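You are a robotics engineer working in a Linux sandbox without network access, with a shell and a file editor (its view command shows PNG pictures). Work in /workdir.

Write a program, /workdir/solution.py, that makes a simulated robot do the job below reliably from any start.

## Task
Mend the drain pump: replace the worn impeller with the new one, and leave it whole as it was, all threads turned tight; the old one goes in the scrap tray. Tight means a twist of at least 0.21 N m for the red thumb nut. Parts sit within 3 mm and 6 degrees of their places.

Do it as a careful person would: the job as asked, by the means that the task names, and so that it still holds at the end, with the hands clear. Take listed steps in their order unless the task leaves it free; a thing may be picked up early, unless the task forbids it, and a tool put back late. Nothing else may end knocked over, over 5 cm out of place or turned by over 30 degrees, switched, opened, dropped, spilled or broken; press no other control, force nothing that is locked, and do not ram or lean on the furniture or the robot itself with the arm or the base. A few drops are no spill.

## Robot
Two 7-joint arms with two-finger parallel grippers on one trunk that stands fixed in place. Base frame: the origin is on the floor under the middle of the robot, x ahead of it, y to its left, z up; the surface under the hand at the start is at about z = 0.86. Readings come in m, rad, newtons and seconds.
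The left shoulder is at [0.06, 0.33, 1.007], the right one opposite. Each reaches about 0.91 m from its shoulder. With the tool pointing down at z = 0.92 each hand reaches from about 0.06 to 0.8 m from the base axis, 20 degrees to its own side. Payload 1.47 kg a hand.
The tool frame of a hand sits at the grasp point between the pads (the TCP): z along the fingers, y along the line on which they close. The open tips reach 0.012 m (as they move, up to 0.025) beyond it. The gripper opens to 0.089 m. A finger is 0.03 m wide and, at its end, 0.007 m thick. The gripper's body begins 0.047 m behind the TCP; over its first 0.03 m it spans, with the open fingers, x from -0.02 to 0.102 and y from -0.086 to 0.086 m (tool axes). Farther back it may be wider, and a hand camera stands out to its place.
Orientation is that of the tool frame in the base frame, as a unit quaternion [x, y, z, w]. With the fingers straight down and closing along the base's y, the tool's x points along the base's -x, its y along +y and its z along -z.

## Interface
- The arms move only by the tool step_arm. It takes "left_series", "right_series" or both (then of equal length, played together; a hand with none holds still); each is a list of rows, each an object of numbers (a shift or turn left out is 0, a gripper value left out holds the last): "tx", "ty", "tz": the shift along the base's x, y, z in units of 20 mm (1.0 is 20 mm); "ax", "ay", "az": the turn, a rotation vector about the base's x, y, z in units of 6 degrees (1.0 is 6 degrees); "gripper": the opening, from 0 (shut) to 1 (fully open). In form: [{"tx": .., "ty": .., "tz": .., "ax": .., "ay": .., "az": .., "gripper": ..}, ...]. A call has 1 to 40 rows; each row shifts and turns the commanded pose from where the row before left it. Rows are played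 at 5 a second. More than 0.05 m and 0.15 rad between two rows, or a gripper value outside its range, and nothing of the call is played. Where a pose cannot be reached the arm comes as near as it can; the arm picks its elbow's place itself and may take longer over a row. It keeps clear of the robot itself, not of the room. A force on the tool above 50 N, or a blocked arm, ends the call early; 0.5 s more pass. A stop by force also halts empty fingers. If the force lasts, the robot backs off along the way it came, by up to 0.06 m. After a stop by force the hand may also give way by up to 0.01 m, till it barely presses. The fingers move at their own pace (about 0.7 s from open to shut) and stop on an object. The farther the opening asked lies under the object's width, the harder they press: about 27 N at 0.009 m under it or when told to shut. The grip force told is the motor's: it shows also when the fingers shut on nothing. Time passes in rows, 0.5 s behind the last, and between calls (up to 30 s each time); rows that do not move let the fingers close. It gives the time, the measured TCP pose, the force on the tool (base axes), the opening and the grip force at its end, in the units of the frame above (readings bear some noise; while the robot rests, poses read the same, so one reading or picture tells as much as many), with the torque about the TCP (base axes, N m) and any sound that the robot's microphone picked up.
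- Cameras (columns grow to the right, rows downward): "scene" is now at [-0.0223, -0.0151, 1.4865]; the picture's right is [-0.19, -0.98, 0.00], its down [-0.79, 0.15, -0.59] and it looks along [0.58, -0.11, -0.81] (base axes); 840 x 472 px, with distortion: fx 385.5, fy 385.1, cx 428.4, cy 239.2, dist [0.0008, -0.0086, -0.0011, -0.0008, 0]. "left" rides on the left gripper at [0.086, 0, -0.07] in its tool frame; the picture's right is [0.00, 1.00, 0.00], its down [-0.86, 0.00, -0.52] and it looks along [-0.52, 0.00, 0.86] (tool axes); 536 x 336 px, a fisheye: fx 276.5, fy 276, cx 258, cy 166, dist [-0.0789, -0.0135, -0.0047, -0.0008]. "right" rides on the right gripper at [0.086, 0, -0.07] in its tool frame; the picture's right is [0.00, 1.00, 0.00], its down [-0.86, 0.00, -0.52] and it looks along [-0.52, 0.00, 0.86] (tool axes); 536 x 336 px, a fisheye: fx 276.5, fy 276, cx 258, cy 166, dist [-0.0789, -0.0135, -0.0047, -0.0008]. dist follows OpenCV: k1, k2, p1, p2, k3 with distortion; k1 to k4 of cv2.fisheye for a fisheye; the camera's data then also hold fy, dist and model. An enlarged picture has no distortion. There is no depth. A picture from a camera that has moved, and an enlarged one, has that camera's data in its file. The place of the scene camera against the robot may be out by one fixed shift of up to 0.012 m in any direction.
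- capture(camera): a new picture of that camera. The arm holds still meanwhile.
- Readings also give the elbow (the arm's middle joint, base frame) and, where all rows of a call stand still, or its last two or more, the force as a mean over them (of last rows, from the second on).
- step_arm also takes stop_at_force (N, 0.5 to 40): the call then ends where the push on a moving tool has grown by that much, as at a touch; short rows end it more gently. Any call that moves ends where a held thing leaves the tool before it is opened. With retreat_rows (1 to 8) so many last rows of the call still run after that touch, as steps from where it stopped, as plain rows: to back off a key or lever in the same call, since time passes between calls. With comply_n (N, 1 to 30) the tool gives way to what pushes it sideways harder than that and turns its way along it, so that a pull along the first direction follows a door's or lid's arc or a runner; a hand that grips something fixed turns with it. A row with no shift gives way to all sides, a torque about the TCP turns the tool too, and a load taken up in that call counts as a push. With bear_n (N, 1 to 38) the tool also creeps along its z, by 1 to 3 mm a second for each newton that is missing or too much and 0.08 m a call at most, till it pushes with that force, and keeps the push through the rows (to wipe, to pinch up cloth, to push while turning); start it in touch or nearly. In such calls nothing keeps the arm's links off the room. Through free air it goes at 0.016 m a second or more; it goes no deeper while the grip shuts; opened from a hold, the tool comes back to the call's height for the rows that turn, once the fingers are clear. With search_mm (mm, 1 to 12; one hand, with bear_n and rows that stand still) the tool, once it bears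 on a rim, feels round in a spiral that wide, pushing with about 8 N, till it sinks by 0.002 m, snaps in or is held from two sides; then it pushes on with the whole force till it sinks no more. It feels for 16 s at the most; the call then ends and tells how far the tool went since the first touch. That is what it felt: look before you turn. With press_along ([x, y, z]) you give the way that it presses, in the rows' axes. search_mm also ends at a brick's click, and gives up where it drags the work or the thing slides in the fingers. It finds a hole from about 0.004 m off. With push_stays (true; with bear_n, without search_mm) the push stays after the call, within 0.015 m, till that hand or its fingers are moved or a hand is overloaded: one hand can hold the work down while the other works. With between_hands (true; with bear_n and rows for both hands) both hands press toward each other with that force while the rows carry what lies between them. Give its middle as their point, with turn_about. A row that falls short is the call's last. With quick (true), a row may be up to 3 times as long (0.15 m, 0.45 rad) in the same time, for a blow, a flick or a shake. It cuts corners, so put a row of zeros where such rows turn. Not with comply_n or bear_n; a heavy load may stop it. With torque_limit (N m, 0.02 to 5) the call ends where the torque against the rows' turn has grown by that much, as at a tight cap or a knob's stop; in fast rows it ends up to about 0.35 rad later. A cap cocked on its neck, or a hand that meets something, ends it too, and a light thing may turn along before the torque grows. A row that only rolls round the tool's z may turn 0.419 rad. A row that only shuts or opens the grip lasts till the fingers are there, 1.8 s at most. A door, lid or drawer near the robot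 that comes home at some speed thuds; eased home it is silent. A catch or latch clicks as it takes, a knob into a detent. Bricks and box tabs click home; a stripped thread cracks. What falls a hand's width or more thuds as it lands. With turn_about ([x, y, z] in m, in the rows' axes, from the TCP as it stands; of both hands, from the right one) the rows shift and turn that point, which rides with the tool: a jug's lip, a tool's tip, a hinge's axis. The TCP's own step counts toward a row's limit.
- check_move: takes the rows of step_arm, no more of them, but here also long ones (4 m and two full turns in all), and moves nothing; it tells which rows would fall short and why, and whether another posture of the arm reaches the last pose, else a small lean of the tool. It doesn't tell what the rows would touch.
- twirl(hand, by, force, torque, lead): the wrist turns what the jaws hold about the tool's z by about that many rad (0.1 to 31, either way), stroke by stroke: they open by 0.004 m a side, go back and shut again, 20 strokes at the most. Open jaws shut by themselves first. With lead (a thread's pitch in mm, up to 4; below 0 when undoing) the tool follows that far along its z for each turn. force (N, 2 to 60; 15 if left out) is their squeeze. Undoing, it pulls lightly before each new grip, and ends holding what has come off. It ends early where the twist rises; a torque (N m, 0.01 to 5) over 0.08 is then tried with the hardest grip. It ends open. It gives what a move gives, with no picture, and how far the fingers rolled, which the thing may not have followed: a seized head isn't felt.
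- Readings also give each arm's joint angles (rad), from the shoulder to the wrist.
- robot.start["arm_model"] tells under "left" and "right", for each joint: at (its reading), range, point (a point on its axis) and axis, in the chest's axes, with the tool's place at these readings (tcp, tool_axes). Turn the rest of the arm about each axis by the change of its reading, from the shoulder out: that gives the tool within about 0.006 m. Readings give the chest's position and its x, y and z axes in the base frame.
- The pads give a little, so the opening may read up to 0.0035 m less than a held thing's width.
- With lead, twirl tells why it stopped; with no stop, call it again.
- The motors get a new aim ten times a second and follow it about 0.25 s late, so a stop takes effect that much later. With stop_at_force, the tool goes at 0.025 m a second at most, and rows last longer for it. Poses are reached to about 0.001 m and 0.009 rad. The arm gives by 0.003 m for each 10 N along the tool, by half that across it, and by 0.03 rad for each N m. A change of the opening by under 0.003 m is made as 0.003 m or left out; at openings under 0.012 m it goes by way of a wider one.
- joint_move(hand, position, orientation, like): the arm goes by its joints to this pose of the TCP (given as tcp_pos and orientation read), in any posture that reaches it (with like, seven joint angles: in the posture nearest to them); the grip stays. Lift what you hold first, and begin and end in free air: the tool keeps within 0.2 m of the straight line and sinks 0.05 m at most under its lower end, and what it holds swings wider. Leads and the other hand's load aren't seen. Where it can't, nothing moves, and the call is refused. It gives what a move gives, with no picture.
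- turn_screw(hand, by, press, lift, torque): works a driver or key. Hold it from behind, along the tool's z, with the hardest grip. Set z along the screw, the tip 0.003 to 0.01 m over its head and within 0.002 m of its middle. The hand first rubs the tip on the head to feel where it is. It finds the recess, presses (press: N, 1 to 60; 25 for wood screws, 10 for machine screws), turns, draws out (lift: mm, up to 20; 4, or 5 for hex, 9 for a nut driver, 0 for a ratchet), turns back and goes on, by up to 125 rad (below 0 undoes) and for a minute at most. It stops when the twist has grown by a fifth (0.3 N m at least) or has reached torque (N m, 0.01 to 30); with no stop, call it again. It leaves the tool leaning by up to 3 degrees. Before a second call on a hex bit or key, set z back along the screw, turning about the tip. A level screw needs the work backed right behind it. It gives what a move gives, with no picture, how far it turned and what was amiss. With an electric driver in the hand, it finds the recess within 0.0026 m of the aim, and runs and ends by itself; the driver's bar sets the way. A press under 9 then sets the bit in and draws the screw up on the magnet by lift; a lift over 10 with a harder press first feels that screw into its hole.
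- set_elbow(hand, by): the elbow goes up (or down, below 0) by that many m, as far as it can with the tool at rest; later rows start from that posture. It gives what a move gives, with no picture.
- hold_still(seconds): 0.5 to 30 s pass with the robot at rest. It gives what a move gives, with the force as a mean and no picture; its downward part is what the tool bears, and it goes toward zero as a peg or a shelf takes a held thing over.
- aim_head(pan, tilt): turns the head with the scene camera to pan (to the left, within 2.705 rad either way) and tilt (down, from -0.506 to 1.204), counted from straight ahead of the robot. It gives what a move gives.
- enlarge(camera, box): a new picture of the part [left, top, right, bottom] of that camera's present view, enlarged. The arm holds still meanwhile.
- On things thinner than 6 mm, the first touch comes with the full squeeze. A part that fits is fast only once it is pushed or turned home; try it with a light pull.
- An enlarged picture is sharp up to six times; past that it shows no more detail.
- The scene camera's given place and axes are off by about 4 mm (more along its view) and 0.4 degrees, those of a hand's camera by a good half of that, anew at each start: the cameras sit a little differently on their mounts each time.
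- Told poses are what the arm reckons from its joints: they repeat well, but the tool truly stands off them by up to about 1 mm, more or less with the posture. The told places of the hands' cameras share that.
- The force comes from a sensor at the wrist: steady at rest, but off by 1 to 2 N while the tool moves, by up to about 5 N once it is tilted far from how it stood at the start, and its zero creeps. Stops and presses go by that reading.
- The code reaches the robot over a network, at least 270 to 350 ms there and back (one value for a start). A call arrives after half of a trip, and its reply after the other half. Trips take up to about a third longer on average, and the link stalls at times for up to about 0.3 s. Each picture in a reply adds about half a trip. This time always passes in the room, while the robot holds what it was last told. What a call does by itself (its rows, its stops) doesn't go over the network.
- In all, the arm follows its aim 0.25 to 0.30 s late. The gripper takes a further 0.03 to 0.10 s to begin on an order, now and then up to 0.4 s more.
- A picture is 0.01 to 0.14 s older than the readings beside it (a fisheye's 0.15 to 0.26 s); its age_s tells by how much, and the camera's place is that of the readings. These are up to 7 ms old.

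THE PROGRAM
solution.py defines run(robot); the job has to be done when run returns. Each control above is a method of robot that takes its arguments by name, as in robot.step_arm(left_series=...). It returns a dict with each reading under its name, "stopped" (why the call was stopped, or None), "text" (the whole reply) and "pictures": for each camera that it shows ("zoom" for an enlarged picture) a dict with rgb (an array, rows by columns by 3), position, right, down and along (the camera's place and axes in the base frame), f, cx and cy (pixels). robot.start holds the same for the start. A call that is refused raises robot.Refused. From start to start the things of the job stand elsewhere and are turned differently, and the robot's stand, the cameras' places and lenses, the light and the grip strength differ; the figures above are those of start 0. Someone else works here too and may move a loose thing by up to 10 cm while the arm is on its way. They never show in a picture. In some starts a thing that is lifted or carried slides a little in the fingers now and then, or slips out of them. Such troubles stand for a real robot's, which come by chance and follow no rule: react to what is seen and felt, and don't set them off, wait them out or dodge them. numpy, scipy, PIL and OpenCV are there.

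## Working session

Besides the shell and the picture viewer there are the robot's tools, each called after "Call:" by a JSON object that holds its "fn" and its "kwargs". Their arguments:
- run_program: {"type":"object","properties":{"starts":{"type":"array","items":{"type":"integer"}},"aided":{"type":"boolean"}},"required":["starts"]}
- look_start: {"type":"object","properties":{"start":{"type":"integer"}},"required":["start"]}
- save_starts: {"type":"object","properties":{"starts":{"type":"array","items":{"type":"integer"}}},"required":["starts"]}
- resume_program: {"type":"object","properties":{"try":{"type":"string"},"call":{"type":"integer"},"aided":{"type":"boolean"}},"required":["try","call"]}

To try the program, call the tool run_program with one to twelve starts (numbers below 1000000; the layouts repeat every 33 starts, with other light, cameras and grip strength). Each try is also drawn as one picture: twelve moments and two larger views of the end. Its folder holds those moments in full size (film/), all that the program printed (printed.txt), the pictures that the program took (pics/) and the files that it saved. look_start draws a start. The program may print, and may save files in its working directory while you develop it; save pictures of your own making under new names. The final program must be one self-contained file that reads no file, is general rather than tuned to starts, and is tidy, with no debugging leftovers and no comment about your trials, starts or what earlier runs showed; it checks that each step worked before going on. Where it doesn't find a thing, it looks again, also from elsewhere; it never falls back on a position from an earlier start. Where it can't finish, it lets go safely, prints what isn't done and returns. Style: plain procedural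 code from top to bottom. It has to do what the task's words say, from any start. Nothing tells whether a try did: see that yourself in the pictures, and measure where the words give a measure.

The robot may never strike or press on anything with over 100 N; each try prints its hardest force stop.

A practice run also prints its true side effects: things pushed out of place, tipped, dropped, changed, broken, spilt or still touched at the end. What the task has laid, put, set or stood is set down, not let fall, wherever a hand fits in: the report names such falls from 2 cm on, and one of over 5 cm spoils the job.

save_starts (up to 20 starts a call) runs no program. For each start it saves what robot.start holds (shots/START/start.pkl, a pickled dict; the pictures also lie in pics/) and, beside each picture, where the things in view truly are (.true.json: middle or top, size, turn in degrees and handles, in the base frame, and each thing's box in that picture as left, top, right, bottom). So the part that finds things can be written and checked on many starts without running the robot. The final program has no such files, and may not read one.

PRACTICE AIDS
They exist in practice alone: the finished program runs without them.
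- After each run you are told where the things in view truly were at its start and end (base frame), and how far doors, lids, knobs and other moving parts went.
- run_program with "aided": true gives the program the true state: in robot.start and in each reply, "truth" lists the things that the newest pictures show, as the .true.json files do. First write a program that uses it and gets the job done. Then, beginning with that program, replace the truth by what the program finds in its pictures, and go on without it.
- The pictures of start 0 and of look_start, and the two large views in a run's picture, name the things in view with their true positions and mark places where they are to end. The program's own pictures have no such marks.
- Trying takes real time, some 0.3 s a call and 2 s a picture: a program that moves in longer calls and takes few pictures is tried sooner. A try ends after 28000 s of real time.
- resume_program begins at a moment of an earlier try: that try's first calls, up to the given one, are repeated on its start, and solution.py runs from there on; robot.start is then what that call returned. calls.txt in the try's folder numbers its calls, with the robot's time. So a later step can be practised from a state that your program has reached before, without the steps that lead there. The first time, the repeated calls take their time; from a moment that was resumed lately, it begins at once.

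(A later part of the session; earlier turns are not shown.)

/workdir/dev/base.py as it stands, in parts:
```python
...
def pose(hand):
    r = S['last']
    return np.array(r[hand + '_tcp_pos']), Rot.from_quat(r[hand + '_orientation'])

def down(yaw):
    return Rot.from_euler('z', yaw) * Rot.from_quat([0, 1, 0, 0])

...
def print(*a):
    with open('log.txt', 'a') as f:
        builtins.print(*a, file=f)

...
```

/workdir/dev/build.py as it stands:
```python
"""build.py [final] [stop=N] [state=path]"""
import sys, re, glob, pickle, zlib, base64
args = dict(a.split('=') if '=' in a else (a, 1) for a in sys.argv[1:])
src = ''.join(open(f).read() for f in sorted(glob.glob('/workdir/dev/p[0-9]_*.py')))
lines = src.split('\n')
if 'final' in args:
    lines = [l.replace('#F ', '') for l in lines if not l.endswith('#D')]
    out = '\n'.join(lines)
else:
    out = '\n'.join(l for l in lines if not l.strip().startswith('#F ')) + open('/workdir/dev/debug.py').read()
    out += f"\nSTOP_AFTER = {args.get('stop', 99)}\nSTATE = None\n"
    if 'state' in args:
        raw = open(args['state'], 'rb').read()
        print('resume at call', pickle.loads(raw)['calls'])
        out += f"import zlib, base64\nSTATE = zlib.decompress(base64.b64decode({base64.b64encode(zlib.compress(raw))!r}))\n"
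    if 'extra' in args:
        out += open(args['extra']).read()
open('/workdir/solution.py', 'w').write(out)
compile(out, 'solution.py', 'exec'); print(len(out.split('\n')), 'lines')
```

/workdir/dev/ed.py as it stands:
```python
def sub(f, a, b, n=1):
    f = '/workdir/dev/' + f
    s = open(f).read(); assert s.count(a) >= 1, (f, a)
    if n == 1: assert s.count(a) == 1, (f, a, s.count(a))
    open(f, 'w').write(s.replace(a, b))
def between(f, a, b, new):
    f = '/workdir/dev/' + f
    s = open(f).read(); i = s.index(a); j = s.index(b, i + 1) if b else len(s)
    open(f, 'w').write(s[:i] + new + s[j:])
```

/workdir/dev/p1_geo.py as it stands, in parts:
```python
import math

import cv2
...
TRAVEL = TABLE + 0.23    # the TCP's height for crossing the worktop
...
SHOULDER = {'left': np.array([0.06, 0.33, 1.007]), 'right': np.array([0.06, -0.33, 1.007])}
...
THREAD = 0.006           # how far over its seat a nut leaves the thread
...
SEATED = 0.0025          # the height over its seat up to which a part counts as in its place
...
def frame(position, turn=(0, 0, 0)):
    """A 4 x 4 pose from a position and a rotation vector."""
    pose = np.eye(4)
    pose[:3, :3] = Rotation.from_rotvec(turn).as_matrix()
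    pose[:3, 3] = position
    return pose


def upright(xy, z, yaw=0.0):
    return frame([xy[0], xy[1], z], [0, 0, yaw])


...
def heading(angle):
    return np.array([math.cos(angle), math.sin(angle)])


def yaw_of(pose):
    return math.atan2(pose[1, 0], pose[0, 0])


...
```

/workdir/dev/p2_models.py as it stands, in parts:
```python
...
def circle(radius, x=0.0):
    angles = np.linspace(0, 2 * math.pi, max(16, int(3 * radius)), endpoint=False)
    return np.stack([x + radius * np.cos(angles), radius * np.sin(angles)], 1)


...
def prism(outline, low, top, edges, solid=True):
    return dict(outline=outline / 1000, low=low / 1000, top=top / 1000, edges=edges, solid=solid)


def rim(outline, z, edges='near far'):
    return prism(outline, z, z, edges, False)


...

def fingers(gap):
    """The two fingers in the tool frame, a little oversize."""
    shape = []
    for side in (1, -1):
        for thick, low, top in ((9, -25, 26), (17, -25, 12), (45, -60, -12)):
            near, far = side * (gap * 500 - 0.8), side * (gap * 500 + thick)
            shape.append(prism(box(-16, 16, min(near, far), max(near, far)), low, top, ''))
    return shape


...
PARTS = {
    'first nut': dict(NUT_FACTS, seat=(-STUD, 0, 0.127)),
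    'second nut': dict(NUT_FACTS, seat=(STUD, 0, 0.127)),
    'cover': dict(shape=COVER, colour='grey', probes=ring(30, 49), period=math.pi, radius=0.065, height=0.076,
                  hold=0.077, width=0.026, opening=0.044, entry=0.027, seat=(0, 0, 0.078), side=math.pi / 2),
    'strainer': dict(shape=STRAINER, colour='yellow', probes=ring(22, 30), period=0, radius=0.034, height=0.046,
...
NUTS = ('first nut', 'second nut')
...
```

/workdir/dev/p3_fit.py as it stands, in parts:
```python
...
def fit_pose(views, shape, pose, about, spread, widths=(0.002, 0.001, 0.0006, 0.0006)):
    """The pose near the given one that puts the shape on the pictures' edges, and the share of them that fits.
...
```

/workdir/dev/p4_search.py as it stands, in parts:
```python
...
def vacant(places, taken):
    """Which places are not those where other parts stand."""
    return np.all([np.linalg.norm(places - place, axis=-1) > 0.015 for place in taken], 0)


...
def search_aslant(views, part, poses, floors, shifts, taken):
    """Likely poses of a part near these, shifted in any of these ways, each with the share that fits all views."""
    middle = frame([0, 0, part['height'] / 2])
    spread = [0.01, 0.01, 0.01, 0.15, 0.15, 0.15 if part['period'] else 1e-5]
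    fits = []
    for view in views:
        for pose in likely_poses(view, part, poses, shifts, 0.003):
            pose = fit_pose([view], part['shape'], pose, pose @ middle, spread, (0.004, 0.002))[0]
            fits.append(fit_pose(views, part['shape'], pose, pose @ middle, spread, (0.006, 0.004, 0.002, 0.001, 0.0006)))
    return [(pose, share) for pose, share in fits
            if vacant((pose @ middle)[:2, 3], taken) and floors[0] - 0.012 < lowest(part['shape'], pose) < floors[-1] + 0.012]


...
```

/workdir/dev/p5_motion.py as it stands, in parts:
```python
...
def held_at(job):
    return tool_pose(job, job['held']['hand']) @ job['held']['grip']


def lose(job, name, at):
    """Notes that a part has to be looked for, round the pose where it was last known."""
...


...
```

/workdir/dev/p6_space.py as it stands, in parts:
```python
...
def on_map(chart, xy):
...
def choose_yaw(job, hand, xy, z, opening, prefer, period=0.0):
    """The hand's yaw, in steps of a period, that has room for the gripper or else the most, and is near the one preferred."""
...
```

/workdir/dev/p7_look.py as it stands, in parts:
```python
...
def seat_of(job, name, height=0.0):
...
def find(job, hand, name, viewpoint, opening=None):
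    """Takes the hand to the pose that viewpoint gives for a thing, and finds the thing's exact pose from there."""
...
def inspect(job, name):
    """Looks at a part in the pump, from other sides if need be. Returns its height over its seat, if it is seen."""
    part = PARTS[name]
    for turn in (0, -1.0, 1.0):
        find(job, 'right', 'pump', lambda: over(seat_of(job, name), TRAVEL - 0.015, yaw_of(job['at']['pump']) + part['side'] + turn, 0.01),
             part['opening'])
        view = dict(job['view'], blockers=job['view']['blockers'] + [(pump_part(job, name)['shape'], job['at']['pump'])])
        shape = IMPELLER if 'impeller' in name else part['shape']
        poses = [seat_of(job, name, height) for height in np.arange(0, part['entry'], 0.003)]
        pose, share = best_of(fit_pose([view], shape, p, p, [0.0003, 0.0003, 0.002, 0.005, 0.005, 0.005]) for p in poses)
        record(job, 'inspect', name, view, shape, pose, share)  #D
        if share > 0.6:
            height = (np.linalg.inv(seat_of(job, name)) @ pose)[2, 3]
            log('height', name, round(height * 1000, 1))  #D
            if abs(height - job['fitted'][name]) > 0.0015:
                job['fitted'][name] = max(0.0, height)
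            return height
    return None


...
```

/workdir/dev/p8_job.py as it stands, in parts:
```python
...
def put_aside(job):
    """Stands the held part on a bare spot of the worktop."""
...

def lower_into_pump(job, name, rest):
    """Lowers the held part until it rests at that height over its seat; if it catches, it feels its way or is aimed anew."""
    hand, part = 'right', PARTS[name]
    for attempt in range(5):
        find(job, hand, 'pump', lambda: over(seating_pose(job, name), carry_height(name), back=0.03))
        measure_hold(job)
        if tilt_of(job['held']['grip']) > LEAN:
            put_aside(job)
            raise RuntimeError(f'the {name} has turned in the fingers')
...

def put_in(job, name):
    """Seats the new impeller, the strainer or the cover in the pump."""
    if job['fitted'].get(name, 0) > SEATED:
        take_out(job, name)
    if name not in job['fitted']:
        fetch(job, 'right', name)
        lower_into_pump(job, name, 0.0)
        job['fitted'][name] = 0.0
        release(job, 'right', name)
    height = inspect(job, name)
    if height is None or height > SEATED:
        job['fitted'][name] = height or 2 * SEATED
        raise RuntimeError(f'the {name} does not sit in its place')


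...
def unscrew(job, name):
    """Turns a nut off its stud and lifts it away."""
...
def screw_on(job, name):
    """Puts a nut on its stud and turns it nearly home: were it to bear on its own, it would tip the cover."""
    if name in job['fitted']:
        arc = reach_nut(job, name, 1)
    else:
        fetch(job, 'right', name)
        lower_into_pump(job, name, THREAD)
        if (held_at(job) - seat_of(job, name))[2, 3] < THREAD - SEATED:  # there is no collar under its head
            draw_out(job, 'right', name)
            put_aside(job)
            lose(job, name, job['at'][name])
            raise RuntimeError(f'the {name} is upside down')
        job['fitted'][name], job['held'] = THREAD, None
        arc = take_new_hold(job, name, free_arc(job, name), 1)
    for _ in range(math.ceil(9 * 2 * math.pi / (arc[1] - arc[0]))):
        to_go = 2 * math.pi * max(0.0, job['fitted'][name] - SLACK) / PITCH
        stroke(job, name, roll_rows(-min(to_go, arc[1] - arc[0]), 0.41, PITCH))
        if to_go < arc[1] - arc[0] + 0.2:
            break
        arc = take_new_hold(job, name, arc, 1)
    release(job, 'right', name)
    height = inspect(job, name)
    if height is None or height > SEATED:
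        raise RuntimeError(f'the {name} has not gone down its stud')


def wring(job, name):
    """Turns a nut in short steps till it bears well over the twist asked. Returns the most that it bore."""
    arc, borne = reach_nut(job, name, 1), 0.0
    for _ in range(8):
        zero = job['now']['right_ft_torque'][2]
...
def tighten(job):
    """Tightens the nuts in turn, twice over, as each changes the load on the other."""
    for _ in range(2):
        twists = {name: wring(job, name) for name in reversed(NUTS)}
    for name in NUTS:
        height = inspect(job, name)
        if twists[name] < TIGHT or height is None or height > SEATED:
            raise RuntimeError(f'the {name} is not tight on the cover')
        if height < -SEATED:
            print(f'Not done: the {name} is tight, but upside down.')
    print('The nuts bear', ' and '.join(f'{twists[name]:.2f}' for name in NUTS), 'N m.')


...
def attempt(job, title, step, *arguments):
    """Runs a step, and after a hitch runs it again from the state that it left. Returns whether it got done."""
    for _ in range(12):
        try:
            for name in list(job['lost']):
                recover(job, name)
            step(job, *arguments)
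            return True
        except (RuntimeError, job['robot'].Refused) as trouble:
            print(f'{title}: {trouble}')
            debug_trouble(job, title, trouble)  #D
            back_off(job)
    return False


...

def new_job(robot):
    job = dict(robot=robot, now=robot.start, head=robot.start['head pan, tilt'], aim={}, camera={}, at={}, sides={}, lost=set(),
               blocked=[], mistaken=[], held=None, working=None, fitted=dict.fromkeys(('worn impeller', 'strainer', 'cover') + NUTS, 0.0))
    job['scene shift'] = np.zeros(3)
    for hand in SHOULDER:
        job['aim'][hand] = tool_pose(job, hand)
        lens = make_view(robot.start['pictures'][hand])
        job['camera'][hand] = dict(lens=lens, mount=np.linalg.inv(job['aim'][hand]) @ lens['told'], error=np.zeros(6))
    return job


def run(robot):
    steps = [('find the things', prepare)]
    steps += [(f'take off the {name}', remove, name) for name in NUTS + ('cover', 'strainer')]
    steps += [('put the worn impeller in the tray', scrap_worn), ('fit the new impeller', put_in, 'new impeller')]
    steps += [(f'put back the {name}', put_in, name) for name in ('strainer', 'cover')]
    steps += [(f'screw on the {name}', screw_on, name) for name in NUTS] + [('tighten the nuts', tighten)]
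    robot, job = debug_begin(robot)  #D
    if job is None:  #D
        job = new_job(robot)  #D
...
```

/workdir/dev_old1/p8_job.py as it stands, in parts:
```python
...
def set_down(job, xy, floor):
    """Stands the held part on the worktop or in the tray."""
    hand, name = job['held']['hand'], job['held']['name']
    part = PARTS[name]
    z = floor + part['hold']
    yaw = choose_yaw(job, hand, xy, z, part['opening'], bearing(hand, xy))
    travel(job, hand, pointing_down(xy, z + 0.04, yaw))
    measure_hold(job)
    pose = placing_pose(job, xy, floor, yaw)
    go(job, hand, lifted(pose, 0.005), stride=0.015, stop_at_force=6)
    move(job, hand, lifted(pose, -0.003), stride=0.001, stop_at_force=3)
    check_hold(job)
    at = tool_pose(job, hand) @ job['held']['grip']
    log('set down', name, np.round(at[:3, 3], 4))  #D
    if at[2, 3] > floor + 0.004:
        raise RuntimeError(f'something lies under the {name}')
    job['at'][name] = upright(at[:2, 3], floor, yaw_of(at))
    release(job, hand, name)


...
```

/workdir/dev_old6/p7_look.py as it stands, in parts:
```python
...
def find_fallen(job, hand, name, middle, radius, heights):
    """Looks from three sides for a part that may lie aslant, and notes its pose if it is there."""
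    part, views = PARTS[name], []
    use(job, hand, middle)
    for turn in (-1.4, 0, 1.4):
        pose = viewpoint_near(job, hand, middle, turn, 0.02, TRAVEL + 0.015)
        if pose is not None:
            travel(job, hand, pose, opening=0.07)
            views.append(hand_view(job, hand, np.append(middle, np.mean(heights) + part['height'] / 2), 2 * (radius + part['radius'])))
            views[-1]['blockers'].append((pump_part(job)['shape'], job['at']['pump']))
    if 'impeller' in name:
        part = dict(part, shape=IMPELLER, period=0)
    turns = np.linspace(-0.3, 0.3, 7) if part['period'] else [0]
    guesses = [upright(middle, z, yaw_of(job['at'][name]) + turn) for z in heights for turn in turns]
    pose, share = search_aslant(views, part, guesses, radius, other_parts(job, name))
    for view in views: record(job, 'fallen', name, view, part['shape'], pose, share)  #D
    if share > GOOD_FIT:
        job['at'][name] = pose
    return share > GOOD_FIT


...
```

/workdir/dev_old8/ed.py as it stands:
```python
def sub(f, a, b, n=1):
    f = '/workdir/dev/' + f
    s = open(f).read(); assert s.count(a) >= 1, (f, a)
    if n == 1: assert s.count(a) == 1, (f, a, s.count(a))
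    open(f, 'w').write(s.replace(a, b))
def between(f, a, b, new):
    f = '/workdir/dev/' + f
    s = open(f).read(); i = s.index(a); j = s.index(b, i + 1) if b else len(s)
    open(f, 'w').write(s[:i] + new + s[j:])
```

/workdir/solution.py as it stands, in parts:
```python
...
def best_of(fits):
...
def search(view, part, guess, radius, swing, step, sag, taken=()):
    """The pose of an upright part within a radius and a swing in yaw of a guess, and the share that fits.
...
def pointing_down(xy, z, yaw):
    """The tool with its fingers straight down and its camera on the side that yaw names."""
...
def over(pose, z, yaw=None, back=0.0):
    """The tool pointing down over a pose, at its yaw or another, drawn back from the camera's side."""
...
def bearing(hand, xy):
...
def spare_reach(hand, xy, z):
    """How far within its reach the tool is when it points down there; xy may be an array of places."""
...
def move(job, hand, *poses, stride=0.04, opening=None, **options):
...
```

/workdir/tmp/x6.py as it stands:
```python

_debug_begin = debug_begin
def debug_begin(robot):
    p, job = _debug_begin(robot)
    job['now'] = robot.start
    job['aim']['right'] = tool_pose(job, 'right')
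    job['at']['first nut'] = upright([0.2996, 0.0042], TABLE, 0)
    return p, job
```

```bash
cd /workdir; cat > tmp/e.py <<'EOF'
from ed import *
between('p8_job.py', "        if (held_at(job) - seat_of(job, name))[2, 3] < THREAD - SEATED", "        job['fitted'][name], job['held'] = THREAD, None", "")
sub('p8_job.py', '''        raise RuntimeError(f'the {name} has not gone down its stud')
''', '''        raise RuntimeError(f'the {name} has not gone down its stud')
    if height < -SEATED:  # there is no collar under its head
        unscrew(job, name)
        put_aside(job)
        lose(job, name, job['at'][name])
        raise RuntimeError(f'the {name} is upside down')
''')
sub('p8_job.py', '''        if height < -SEATED:
            print(f'Not done: the {name} is tight, but upside down.')
''', '')
EOF
cd dev; PYTHONPATH=. python ../tmp/e.py; cd ..; python dev/build.py stop=9 state=runs/046_start308/state9.pkl extra=tmp/x6.py; sed -n '/^def screw_on/,/^def wring/p' dev/p8_job.py
```

```text
resume at call 445
1936 lines
def screw_on(job, name):
    """Puts a nut on its stud and turns it nearly home: were it to bear on its own, it would tip the cover."""
    if name in job['fitted']:
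        arc = reach_nut(job, name, 1)
    else:
        fetch(job, 'right', name)
        lower_into_pump(job, name, THREAD)
        job['fitted'][name], job['held'] = THREAD, None
        arc = take_new_hold(job, name, free_arc(job, name), 1)
    for _ in range(math.ceil(9 * 2 * math.pi / (arc[1] - arc[0]))):
        to_go = 2 * math.pi * max(0.0, job['fitted'][name] - SLACK) / PITCH
        stroke(job, name, roll_rows(-min(to_go, arc[1] - arc[0]), 0.41, PITCH))
        if to_go < arc[1] - arc[0] + 0.2:
            break
        arc = take_new_hold(job, name, arc, 1)
    release(job, 'right', name)
    height = inspect(job, name)
    if height is None or height > SEATED:
        raise RuntimeError(f'the {name} has not gone down its stud')
    if height < -SEATED:  # there is no collar under its head
        unscrew(job, name)
        put_aside(job)
        lose(job, name, job['at'][name])
        raise RuntimeError(f'the {name} is upside down')


def wring(job, name):
```

Call:
{"fn": "resume_program", "kwargs": {"try": "046_start308", "call": 507, "aided": true}}

```text
start 308: the program ran to its end; ended at 1999 s after 311 calls; force stops 0; side effects: none; picture: runs/049_start308/film.png
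truly, at the start (base frame, m): drain pump motor middle [0.424, -0.023, 0.934], turned -84.0 degrees; new impeller middle [0.309, 0.17, 0.877], turned 87.0 degrees; pump cover middle [0.414, -0.024, 0.976], turned -84.0 degrees; red thumb nut middle [0.419, 0.03, 0.995], turned -84.0 degrees; red thumb nut middle [0.43, -0.076, 0.995], turned -84.0 degrees; drain scrap top [0.435, 0.21, 0.864], turned 90.0 degrees; spares dish middle [0.309, 0.17, 0.866], turned 87.0 degrees; scrap tray middle [0.435, 0.21, 0.866], turned 90.0 degrees; button back middle [0.529, 0.129, 0.862], turned 90.0 degrees; button press ram middle [0.73, 0.03, 1.123], slid to -0.0 (shut 0.0, open 0.092); button back middle [0.518, 0.084, 0.862], turned 90.0 degrees; silver bangle middle [0.55, 0.24, 0.864], turned 90.0 degrees; button back middle [0.526, -0.006, 0.862], turned 90.0 degrees; red thread spool middle [0.58, -0.23, 0.885], turned 90.0 degrees; cloth button shell middle [0.572, 0.102, 0.862], turned 90.0 degrees; button back middle [0.547, 0.051, 0.862], turned 90.0 degrees
truly, at the end (base frame, m): drain pump motor middle [0.423, -0.023, 0.934], turned -84.0 degrees; pump cover middle [0.413, -0.023, 0.976], turned -84.0 degrees; red thumb nut middle [0.417, 0.03, 0.995], turned -164.0 degrees; red thumb nut middle [0.525, -0.131, 0.868], turned 152.0 degrees; worn impeller middle [0.436, 0.21, 0.877], turned 167.0 degrees; drain scrap top [0.435, 0.21, 0.864], turned 90.0 degrees; pump leaflet middle [0.502, -0.479, 0.993], turned -106.0 degrees
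truly, parts that move: button press ram slides from 0 (shut) to 92 (open) mm: -0 at the start, -0 to -0 on the way, -0 at the end
screw on the first nut: the first nut is upside down
```

```bash
cd /workdir; grep -nE "^option|TROUBLE|^DROP|^laid|^lowered|^height" runs/049_start308/log.txt | cut -c1-170; ls runs | tail -3
```

```text
22:lowered first nut 0 1.3
33:lowered first nut 1 1.3
92:height first nut -4.9
96:height first nut -5.2
171:!!!!! TROUBLE screw on the first nut the first nut is upside down ['screw_on:1714']
180:DROP fits 0.33 0.4 103
187:DROP fits 0.61 0.9 180
194:DROP fits 0.74 0.83 180
196:option 0.0048 [0.292 0.009 0.888] twist -86 slant 52
204:option 0.025 [ 0.302 -0.142  0.89 ] twist -98 slant -30
211:laid first nut [ 0.2962 -0.131   0.8774] 98 -0.6
221:DROP fits 0.44 0.74 86
228:DROP fits 0.59 0.92 88
230:option 0.0093 [ 0.291 -0.11   0.889] twist -105 slant 52
239:option 0.0259 [0.289 0.021 0.89 ] twist 48 slant -30
246:laid first nut [0.2916 0.0087 0.8634] 6 -0.4
256:DROP fits 0.84 0.62 2
263:DROP fits 1.0 0.72 0
279:lowered first nut 0 6.1
337:height first nut -0.2
047_start308
048_start308
049_start308
```

```bash
cd /workdir; python dev/build.py final; cat > tmp/lint.py <<'EOF'
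import ast, re, collections
src = open('/workdir/solution.py').read(); t = ast.parse(src)
names = collections.Counter(n.id for n in ast.walk(t) if isinstance(n, ast.Name) and isinstance(n.ctx, ast.Load))
top = set()
for n in t.body:
    if isinstance(n, ast.FunctionDef):
        if n.name in top: print('dup', n.name)
        top.add(n.name)
        if not names[n.name] and n.name != 'run': print('unused fn', n.name)
    if isinstance(n, ast.Assign):
        for x in n.targets:
            top.add(x.id)
            if not names[x.id]: print('unused const', x.id)
import builtins
for f in t.body:
    if isinstance(f, ast.FunctionDef):
        loads = {n.id for n in ast.walk(f) if isinstance(n, ast.Name) and isinstance(n.ctx, ast.Load)}
        stores = {n.id for n in ast.walk(f) if isinstance(n, ast.Name) and isinstance(n.ctx, ast.Store)} | {a.arg for a in ast.walk(f) if isinstance(a, ast.arg)} | {g.name for g in ast.walk(f) if isinstance(g, ast.FunctionDef) and g is not f}
        for s in stores - loads - {'_'}: print('unused local', f.name, s)
        for s in loads - stores - top - set(dir(builtins)) - {'np', 'math', 'cv2', 'ndimage', 'least_squares', 'Rotation'}: print('UNDEFINED', f.name, s)
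        for s in stores & top: print('shadow', f.name, s)
L = src.split('\n')
print(collections.Counter(min(len(l) // 10 * 10, 150) for l in L if len(l) > 110))
for i, l in enumerate(L):
    if len(l) > 125: print(i + 1, len(l), l)
print([l for l in L if re.search(r'\b(log|record|trace|debug_\w+)\(', l) and 'np.log' not in l])
EOF
python tmp/lint.py
```

```text
1839 lines
shadow fingers gap
shadow lower_into_pump attempt
UNDEFINED attempt trouble
Counter({110: 42, 120: 41, 130: 9})
205 132 TUMBLED_IMPELLER = dict(shape=[prism(circle(27.1), 0, 3, 'far foot'), prism(circle(6.95), 3, 25, 'far sides'), rim(circle(3.2), 0)],
225 131                  probes=[(x, y, 70) for x in (-42, 42) for y in (-20, 0, 20)] + [(x, y, 6) for x in (-65, 65) for y in (-40, 40)]),
269 127         for kind, z, shown in (('near', p['top'], facing > 0), ('far', p['top'], facing <= 0), ('foot', p['low'], facing > 0)):
281 126                     corner = middle + radius * heading(math.atan2(offset[1], offset[0]) + sign * math.acos(radius / distance))
462 128     fits = [fit_pose([view], part['shape'], pose, pose @ frame([0, 0, 0.7 * part['height']]), spread, widths) for pose in poses]
469 129     leans = [np.zeros(3)] + [np.append(lean * heading(k * math.pi / 3 + 2.5 * lean), 0) for lean in (0.2, 0.4) for k in range(6)]
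483 126             if vacant((pose @ middle)[:2, 3], taken) and floors[0] - 0.012 < lowest(part['shape'], pose) < floors[-1] + 0.012]
822 130     return np.min([room_at(job, xy + along * back, z + 0.19 + 0.3 * max(0, along - 0.09), SHOULDER[hand][:2]) - 0.05 - 0.1 * along
833 131                    arm_room(job, hand, xy + wrist[:2], wrist[2]), spare_reach(hand, xy + wrist[:2], wrist[2]), 2.3 - abs(roll)], 0)
837 126     """The hand's yaw, in steps of a period, that has room for the gripper or else the most, and is near the one preferred."""
902 127     places = places[(on_map(job['bare'], places) > 0.025) & (np.linalg.norm(places - job['at']['pump'][:2, 3], axis=1) < 0.36)]
1088 133         guesses = [upright(middle, z, yaw + turn) for z in floors for turn in (np.linspace(-0.3, 0.3, 7) if part['period'] else [0])]
1177 139         find(job, 'right', 'pump', lambda: over(seat_of(job, name), TRAVEL - 0.015, yaw_of(job['at']['pump']) + part['side'] + turn, 0.01),
1231 128     pose, share = best_of(fit_pose([view], part['shape'], frame(x * pads[:3, 0]) @ p, pads, firm, (0.003, 0.002, 0.001, 0.0006))
1331 135     return pointing_down(xy, floor + part['hold'], choose_yaw(job, hand, xy, floor + part['hold'], part['opening'], bearing(hand, xy)))
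1502 136         ways += [(top + turn, dict(part, width=0.016, opening=0.03, waist=0.008, skirt=0.0135)) for turn in (-math.pi / 2, math.pi / 2)]
1526 126                 flaws += 0.02 * (np.linalg.norm((pose - other)[:3, :3]) < 0.6) + 0.002 * (abs(pose[2, 0] - other[2, 0]) < 0.1)
1585 129     if name in NUTS and np.linalg.norm(offset[:2]) < 0.004 and abs(offset[2]) < THREAD + 0.004:  # it has dropped onto its thread
1815 128     job = dict(robot=robot, now=robot.start, head=robot.start['head pan, tilt'], aim={}, camera={}, at={}, sides={}, lost=set(),
1816 138                blocked=[], mistaken=[], held=None, working=None, fitted=dict.fromkeys(('worn impeller', 'strainer', 'cover') + NUTS, 0.0))
[]
```

```bash
cd /workdir; cp solution.py tmp/before_tidy.py; cat > tmp/e.py <<'EOF'
from ed import *
sub('p1_geo.py', 'import math\n', '''"""Mends the drain pump.

The thumb nuts, the cover and the strainer come off and wait on the worktop. The worn impeller goes into the scrap tray
and the new one onto the shaft. Then the pump is put together again, and the nuts are tightened by the wrist's sensor.

Things are found by fitting their shapes to the edges in pictures. Poses are 4 x 4 matrices in the base frame.
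The dict job holds all that is known (see new_job). A step that meets a hitch raises RuntimeError and is run again.
"""
import math
''')
sub('p2_models.py', '''TUMBLED_IMPELLER = dict(shape=[prism(circle(27.1), 0, 3, 'far foot'), prism(circle(6.95), 3, 25, 'far sides'), rim(circle(3.2), 0)],
''', '''TUMBLED_IMPELLER = dict(shape=[prism(circle(27.1), 0, 3, 'far foot'), prism(circle(6.95), 3, 25, 'far sides'),
                               rim(circle(3.2), 0)],
''')
sub('p2_models.py', '''for y in (-20, 0, 20)] + [(x, y, 6) for x''', '''for y in (-20, 0, 20)]
                 + [(x, y, 6) for x''')
sub('p2_models.py', 'def fingers(gap):', 'def fingers(opening):')
sub('p2_models.py', 'side * (gap * 500 - 0.8), side * (gap * 500 + thick)', 'side * (opening * 500 - 0.8), side * (opening * 500 + thick)')
sub('p3_fit.py', '''        for kind, z, shown in (('near', p['top'], facing > 0), ('far', p['top'], facing <= 0), ('foot', p['low'], facing > 0)):
''', '''        front = facing > 0
        for kind, z, shown in (('near', p['top'], front), ('far', p['top'], ~front), ('foot', p['low'], front)):
''')
sub('p3_fit.py', '''                    corner = middle + radius * heading(math.atan2(offset[1], offset[0]) + sign * math.acos(radius / distance))
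''', '''                    angle = math.atan2(offset[1], offset[0]) + sign * math.acos(radius / distance)
                    corner = middle + radius * heading(angle)
''')
sub('p4_search.py', '''    fits = [fit_pose([view], part['shape'], pose, pose @ frame([0, 0, 0.7 * part['height']]), spread, widths) for pose in poses]
''', '''    middle = frame([0, 0, 0.7 * part['height']])
    fits = [fit_pose([view], part['shape'], pose, pose @ middle, spread, widths) for pose in poses]
''')
sub('p4_search.py', '''    leans = [np.zeros(3)] + [np.append(''', '''    leans = [np.zeros(3)]
    leans += [np.append(''')
sub('p4_search.py', '''    return [(pose, share) for pose, share in fits
            if vacant((pose @ middle)[:2, 3], taken) and floors[0]''', '''    return [(pose, share) for pose, share in fits if vacant((pose @ middle)[:2, 3], taken)
            and floors[0]''')
sub('p6_space.py', '''SHOULDER[hand][:2]) - 0.05 - 0.1 * along
                   for along in''', '''SHOULDER[hand][:2])
                   - 0.05 - 0.1 * along for along in''')
sub('p6_space.py', '''spare_reach(hand, xy + wrist[:2], wrist[2]), 2.3 - abs(roll)], 0)''', '''spare_reach(hand, xy + wrist[:2], wrist[2]),
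                   2.3 - abs(roll)], 0)''')
sub('p6_space.py', '''"""The hand's yaw, in steps of a period, that has room for the gripper or else the most, and is near the one preferred."""''',
    '''"""The hand's yaw, in steps of a period from the one preferred, that has room for the gripper or else the most."""''')
sub('p6_space.py', '''    places = places[(on_map(job['bare'], places) > 0.025) & (np.linalg.norm(places - job['at']['pump'][:2, 3], axis=1) < 0.36)]
''', '''    near = np.linalg.norm(places - job['at']['pump'][:2, 3], axis=1) < 0.36
    places = places[near & (on_map(job['bare'], places) > 0.025)]
''')
sub('p7_look.py', '''        guesses = [upright(middle, z, yaw + turn) for z in floors for turn in (np.linspace(-0.3, 0.3, 7) if part['period'] else [0])]
''', '''        turns = np.linspace(-0.3, 0.3, 7) if part['period'] else [0]
        guesses = [upright(middle, z, yaw + turn) for z in floors for turn in turns]
''')
sub('p7_look.py', '''    part = PARTS[name]
    for turn in (0, -1.0, 1.0):
        find(job, 'right', 'pump', lambda: over(seat_of(job, name), TRAVEL - 0.015, yaw_of(job['at']['pump']) + part['side'] + turn, 0.01),
             part['opening'])
''', '''    part = PARTS[name]

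    def viewpoint():
        return over(seat_of(job, name), TRAVEL - 0.015, yaw_of(job['at']['pump']) + part['side'] + turn, 0.01)

    for turn in (0, -1.0, 1.0):
        find(job, 'right', 'pump', viewpoint, part['opening'])
''')
sub('p8_job.py', '''    return pointing_down(xy, floor + part['hold'], choose_yaw(job, hand, xy, floor + part['hold'], part['opening'], bearing(hand, xy)))
''', '''    z = floor + part['hold']
    return pointing_down(xy, z, choose_yaw(job, hand, xy, z, part['opening'], bearing(hand, xy)))
''')
sub('p8_job.py', '''        ways += [(top + turn, dict(part, width=0.016, opening=0.03, waist=0.008, skirt=0.0135)) for turn in (-math.pi / 2, math.pi / 2)]
''', '''        part = dict(part, width=0.016, opening=0.03, waist=0.008, skirt=0.0135)
        ways += [(top - math.pi / 2, part), (top + math.pi / 2, part)]
''')
sub('p8_job.py', '''                flaws += 0.02 * (np.linalg.norm((pose - other)[:3, :3]) < 0.6) + 0.002 * (abs(pose[2, 0] - other[2, 0]) < 0.1)
''', '''                flaws += 0.02 * (np.linalg.norm((pose - other)[:3, :3]) < 0.6)
                flaws += 0.002 * (abs(pose[2, 0] - other[2, 0]) < 0.1)
''')
sub('p8_job.py', '''    if name in NUTS and np.linalg.norm(offset[:2]) < 0.004 and abs(offset[2]) < THREAD + 0.004:  # it has dropped onto its thread
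        job['fitted'][name] = THREAD
''', '''    if name in NUTS and np.linalg.norm(offset[:2]) < 0.004 and abs(offset[2]) < THREAD + 0.004:
        job['fitted'][name] = THREAD  # it has dropped onto its thread
''')
between('p8_job.py', "def new_job(robot):", "    for hand in SHOULDER:\n        job['aim'][hand] = tool_pose", '''def new_job(robot):
    """What is known before the first move."""
    job = {
        'robot': robot,
        'now': robot.start,          # the latest readings
        'head': robot.start['head pan, tilt'],
        'scene shift': np.zeros(3),  # how far the head's camera is off
        'camera': {},                # each hand camera's lens, mount and measured error
        'aim': {},                   # each tool's commanded pose
        'working': None,             # the hand that is over the worktop
        'held': None,                # the part in it, and how it sits there
        'fitted': dict.fromkeys(('worn impeller', 'strainer', 'cover') + NUTS, 0.0),  # heights over the seats
        'at': {},                    # the poses of the pump and of the things outside it
        'sides': {},                 # the side from which each part was last taken
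        'lost': set(),               # the parts that have to be looked for
        'mistaken': [],              # where they seemed to be and were not
        'blocked': [],               # the poses that the fingers did not get down to
    }
''')
s = open('/workdir/dev/p8_job.py').read()
i, j = s.index('def lower_into_pump'), s.index('def put_in')
s = s[:i] + s[i:j].replace('attempt', 'retry') + s[j:]
open('/workdir/dev/p8_job.py', 'w').write(s)
EOF
cd dev; PYTHONPATH=. python ../tmp/e.py; cd ..; python dev/build.py final; python tmp/lint.py; grep -n "trial" solution.py
```

```text
1876 lines
UNDEFINED attempt trouble
Counter({110: 48, 120: 31})
1251 128     pose, share = best_of(fit_pose([view], part['shape'], frame(x * pads[:3, 0]) @ p, pads, firm, (0.003, 0.002, 0.001, 0.0006))
[]
924:            for trial in range(100):
934:                    spots[part] = places[free][(cost + places @ chance.normal(0, trial / 20, 2))[free].argmin()]
```

```bash
cd /workdir; cat > tmp/e.py <<'EOF'
from ed import *
sub('p6_space.py', 'trial', 'draw', 3)
sub('p7_look.py', '''    pose, share = best_of(fit_pose([view], part['shape'], frame(x * pads[:3, 0]) @ p, pads, firm, (0.003, 0.002, 0.001, 0.0006))
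                          for p in turned for x in (0, -0.003, 0.003))
''', '''    poses = [frame(x * pads[:3, 0]) @ p for p in turned for x in (0, -0.003, 0.003)]
    pose, share = best_of(fit_pose([view], part['shape'], p, pads, firm, (0.003, 0.002, 0.001, 0.0006)) for p in poses)
''')
sub('p8_job.py', "except (RuntimeError, job['robot'].Refused)", "except (RuntimeError, ValueError, job['robot'].Refused)")
EOF
cd dev; PYTHONPATH=. python ../tmp/e.py; cd ..; python dev/build.py final; python tmp/lint.py; cp solution.py tmp/final_v1.py; tail -30 solution.py
```

```text
1876 lines
UNDEFINED attempt trouble
Counter({110: 49, 120: 30})
[]
        'working': None,             # the hand that is over the worktop
        'held': None,                # the part in it, and how it sits there
        'fitted': dict.fromkeys(('worn impeller', 'strainer', 'cover') + NUTS, 0.0),  # heights over the seats
        'at': {},                    # the poses of the pump and of the things outside it
        'sides': {},                 # the side from which each part was last taken
        'lost': set(),               # the parts that have to be looked for
        'mistaken': [],              # where they seemed to be and were not
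        'blocked': [],               # the poses that the fingers did not get down to
    }
    for hand in SHOULDER:
        job['aim'][hand] = tool_pose(job, hand)
        lens = make_view(robot.start['pictures'][hand])
        job['camera'][hand] = dict(lens=lens, mount=np.linalg.inv(job['aim'][hand]) @ lens['told'], error=np.zeros(6))
    return job


def run(robot):
    steps = [('find the things', prepare)]
    steps += [(f'take off the {name}', remove, name) for name in NUTS + ('cover', 'strainer')]
    steps += [('put the worn impeller in the tray', scrap_worn), ('fit the new impeller', put_in, 'new impeller')]
    steps += [(f'put back the {name}', put_in, name) for name in ('strainer', 'cover')]
    steps += [(f'screw on the {name}', screw_on, name) for name in NUTS] + [('tighten the nuts', tighten)]
    job = new_job(robot)
    for number, step in enumerate(steps):
        if not attempt(job, *step):
            print('Not done:', '; '.join(title for title, *_ in steps[number:]))
            break
    job['lost'].clear()
    if not attempt(job, 'clear the hands', withdraw):
        attempt(job, 'let go', let_go)
```

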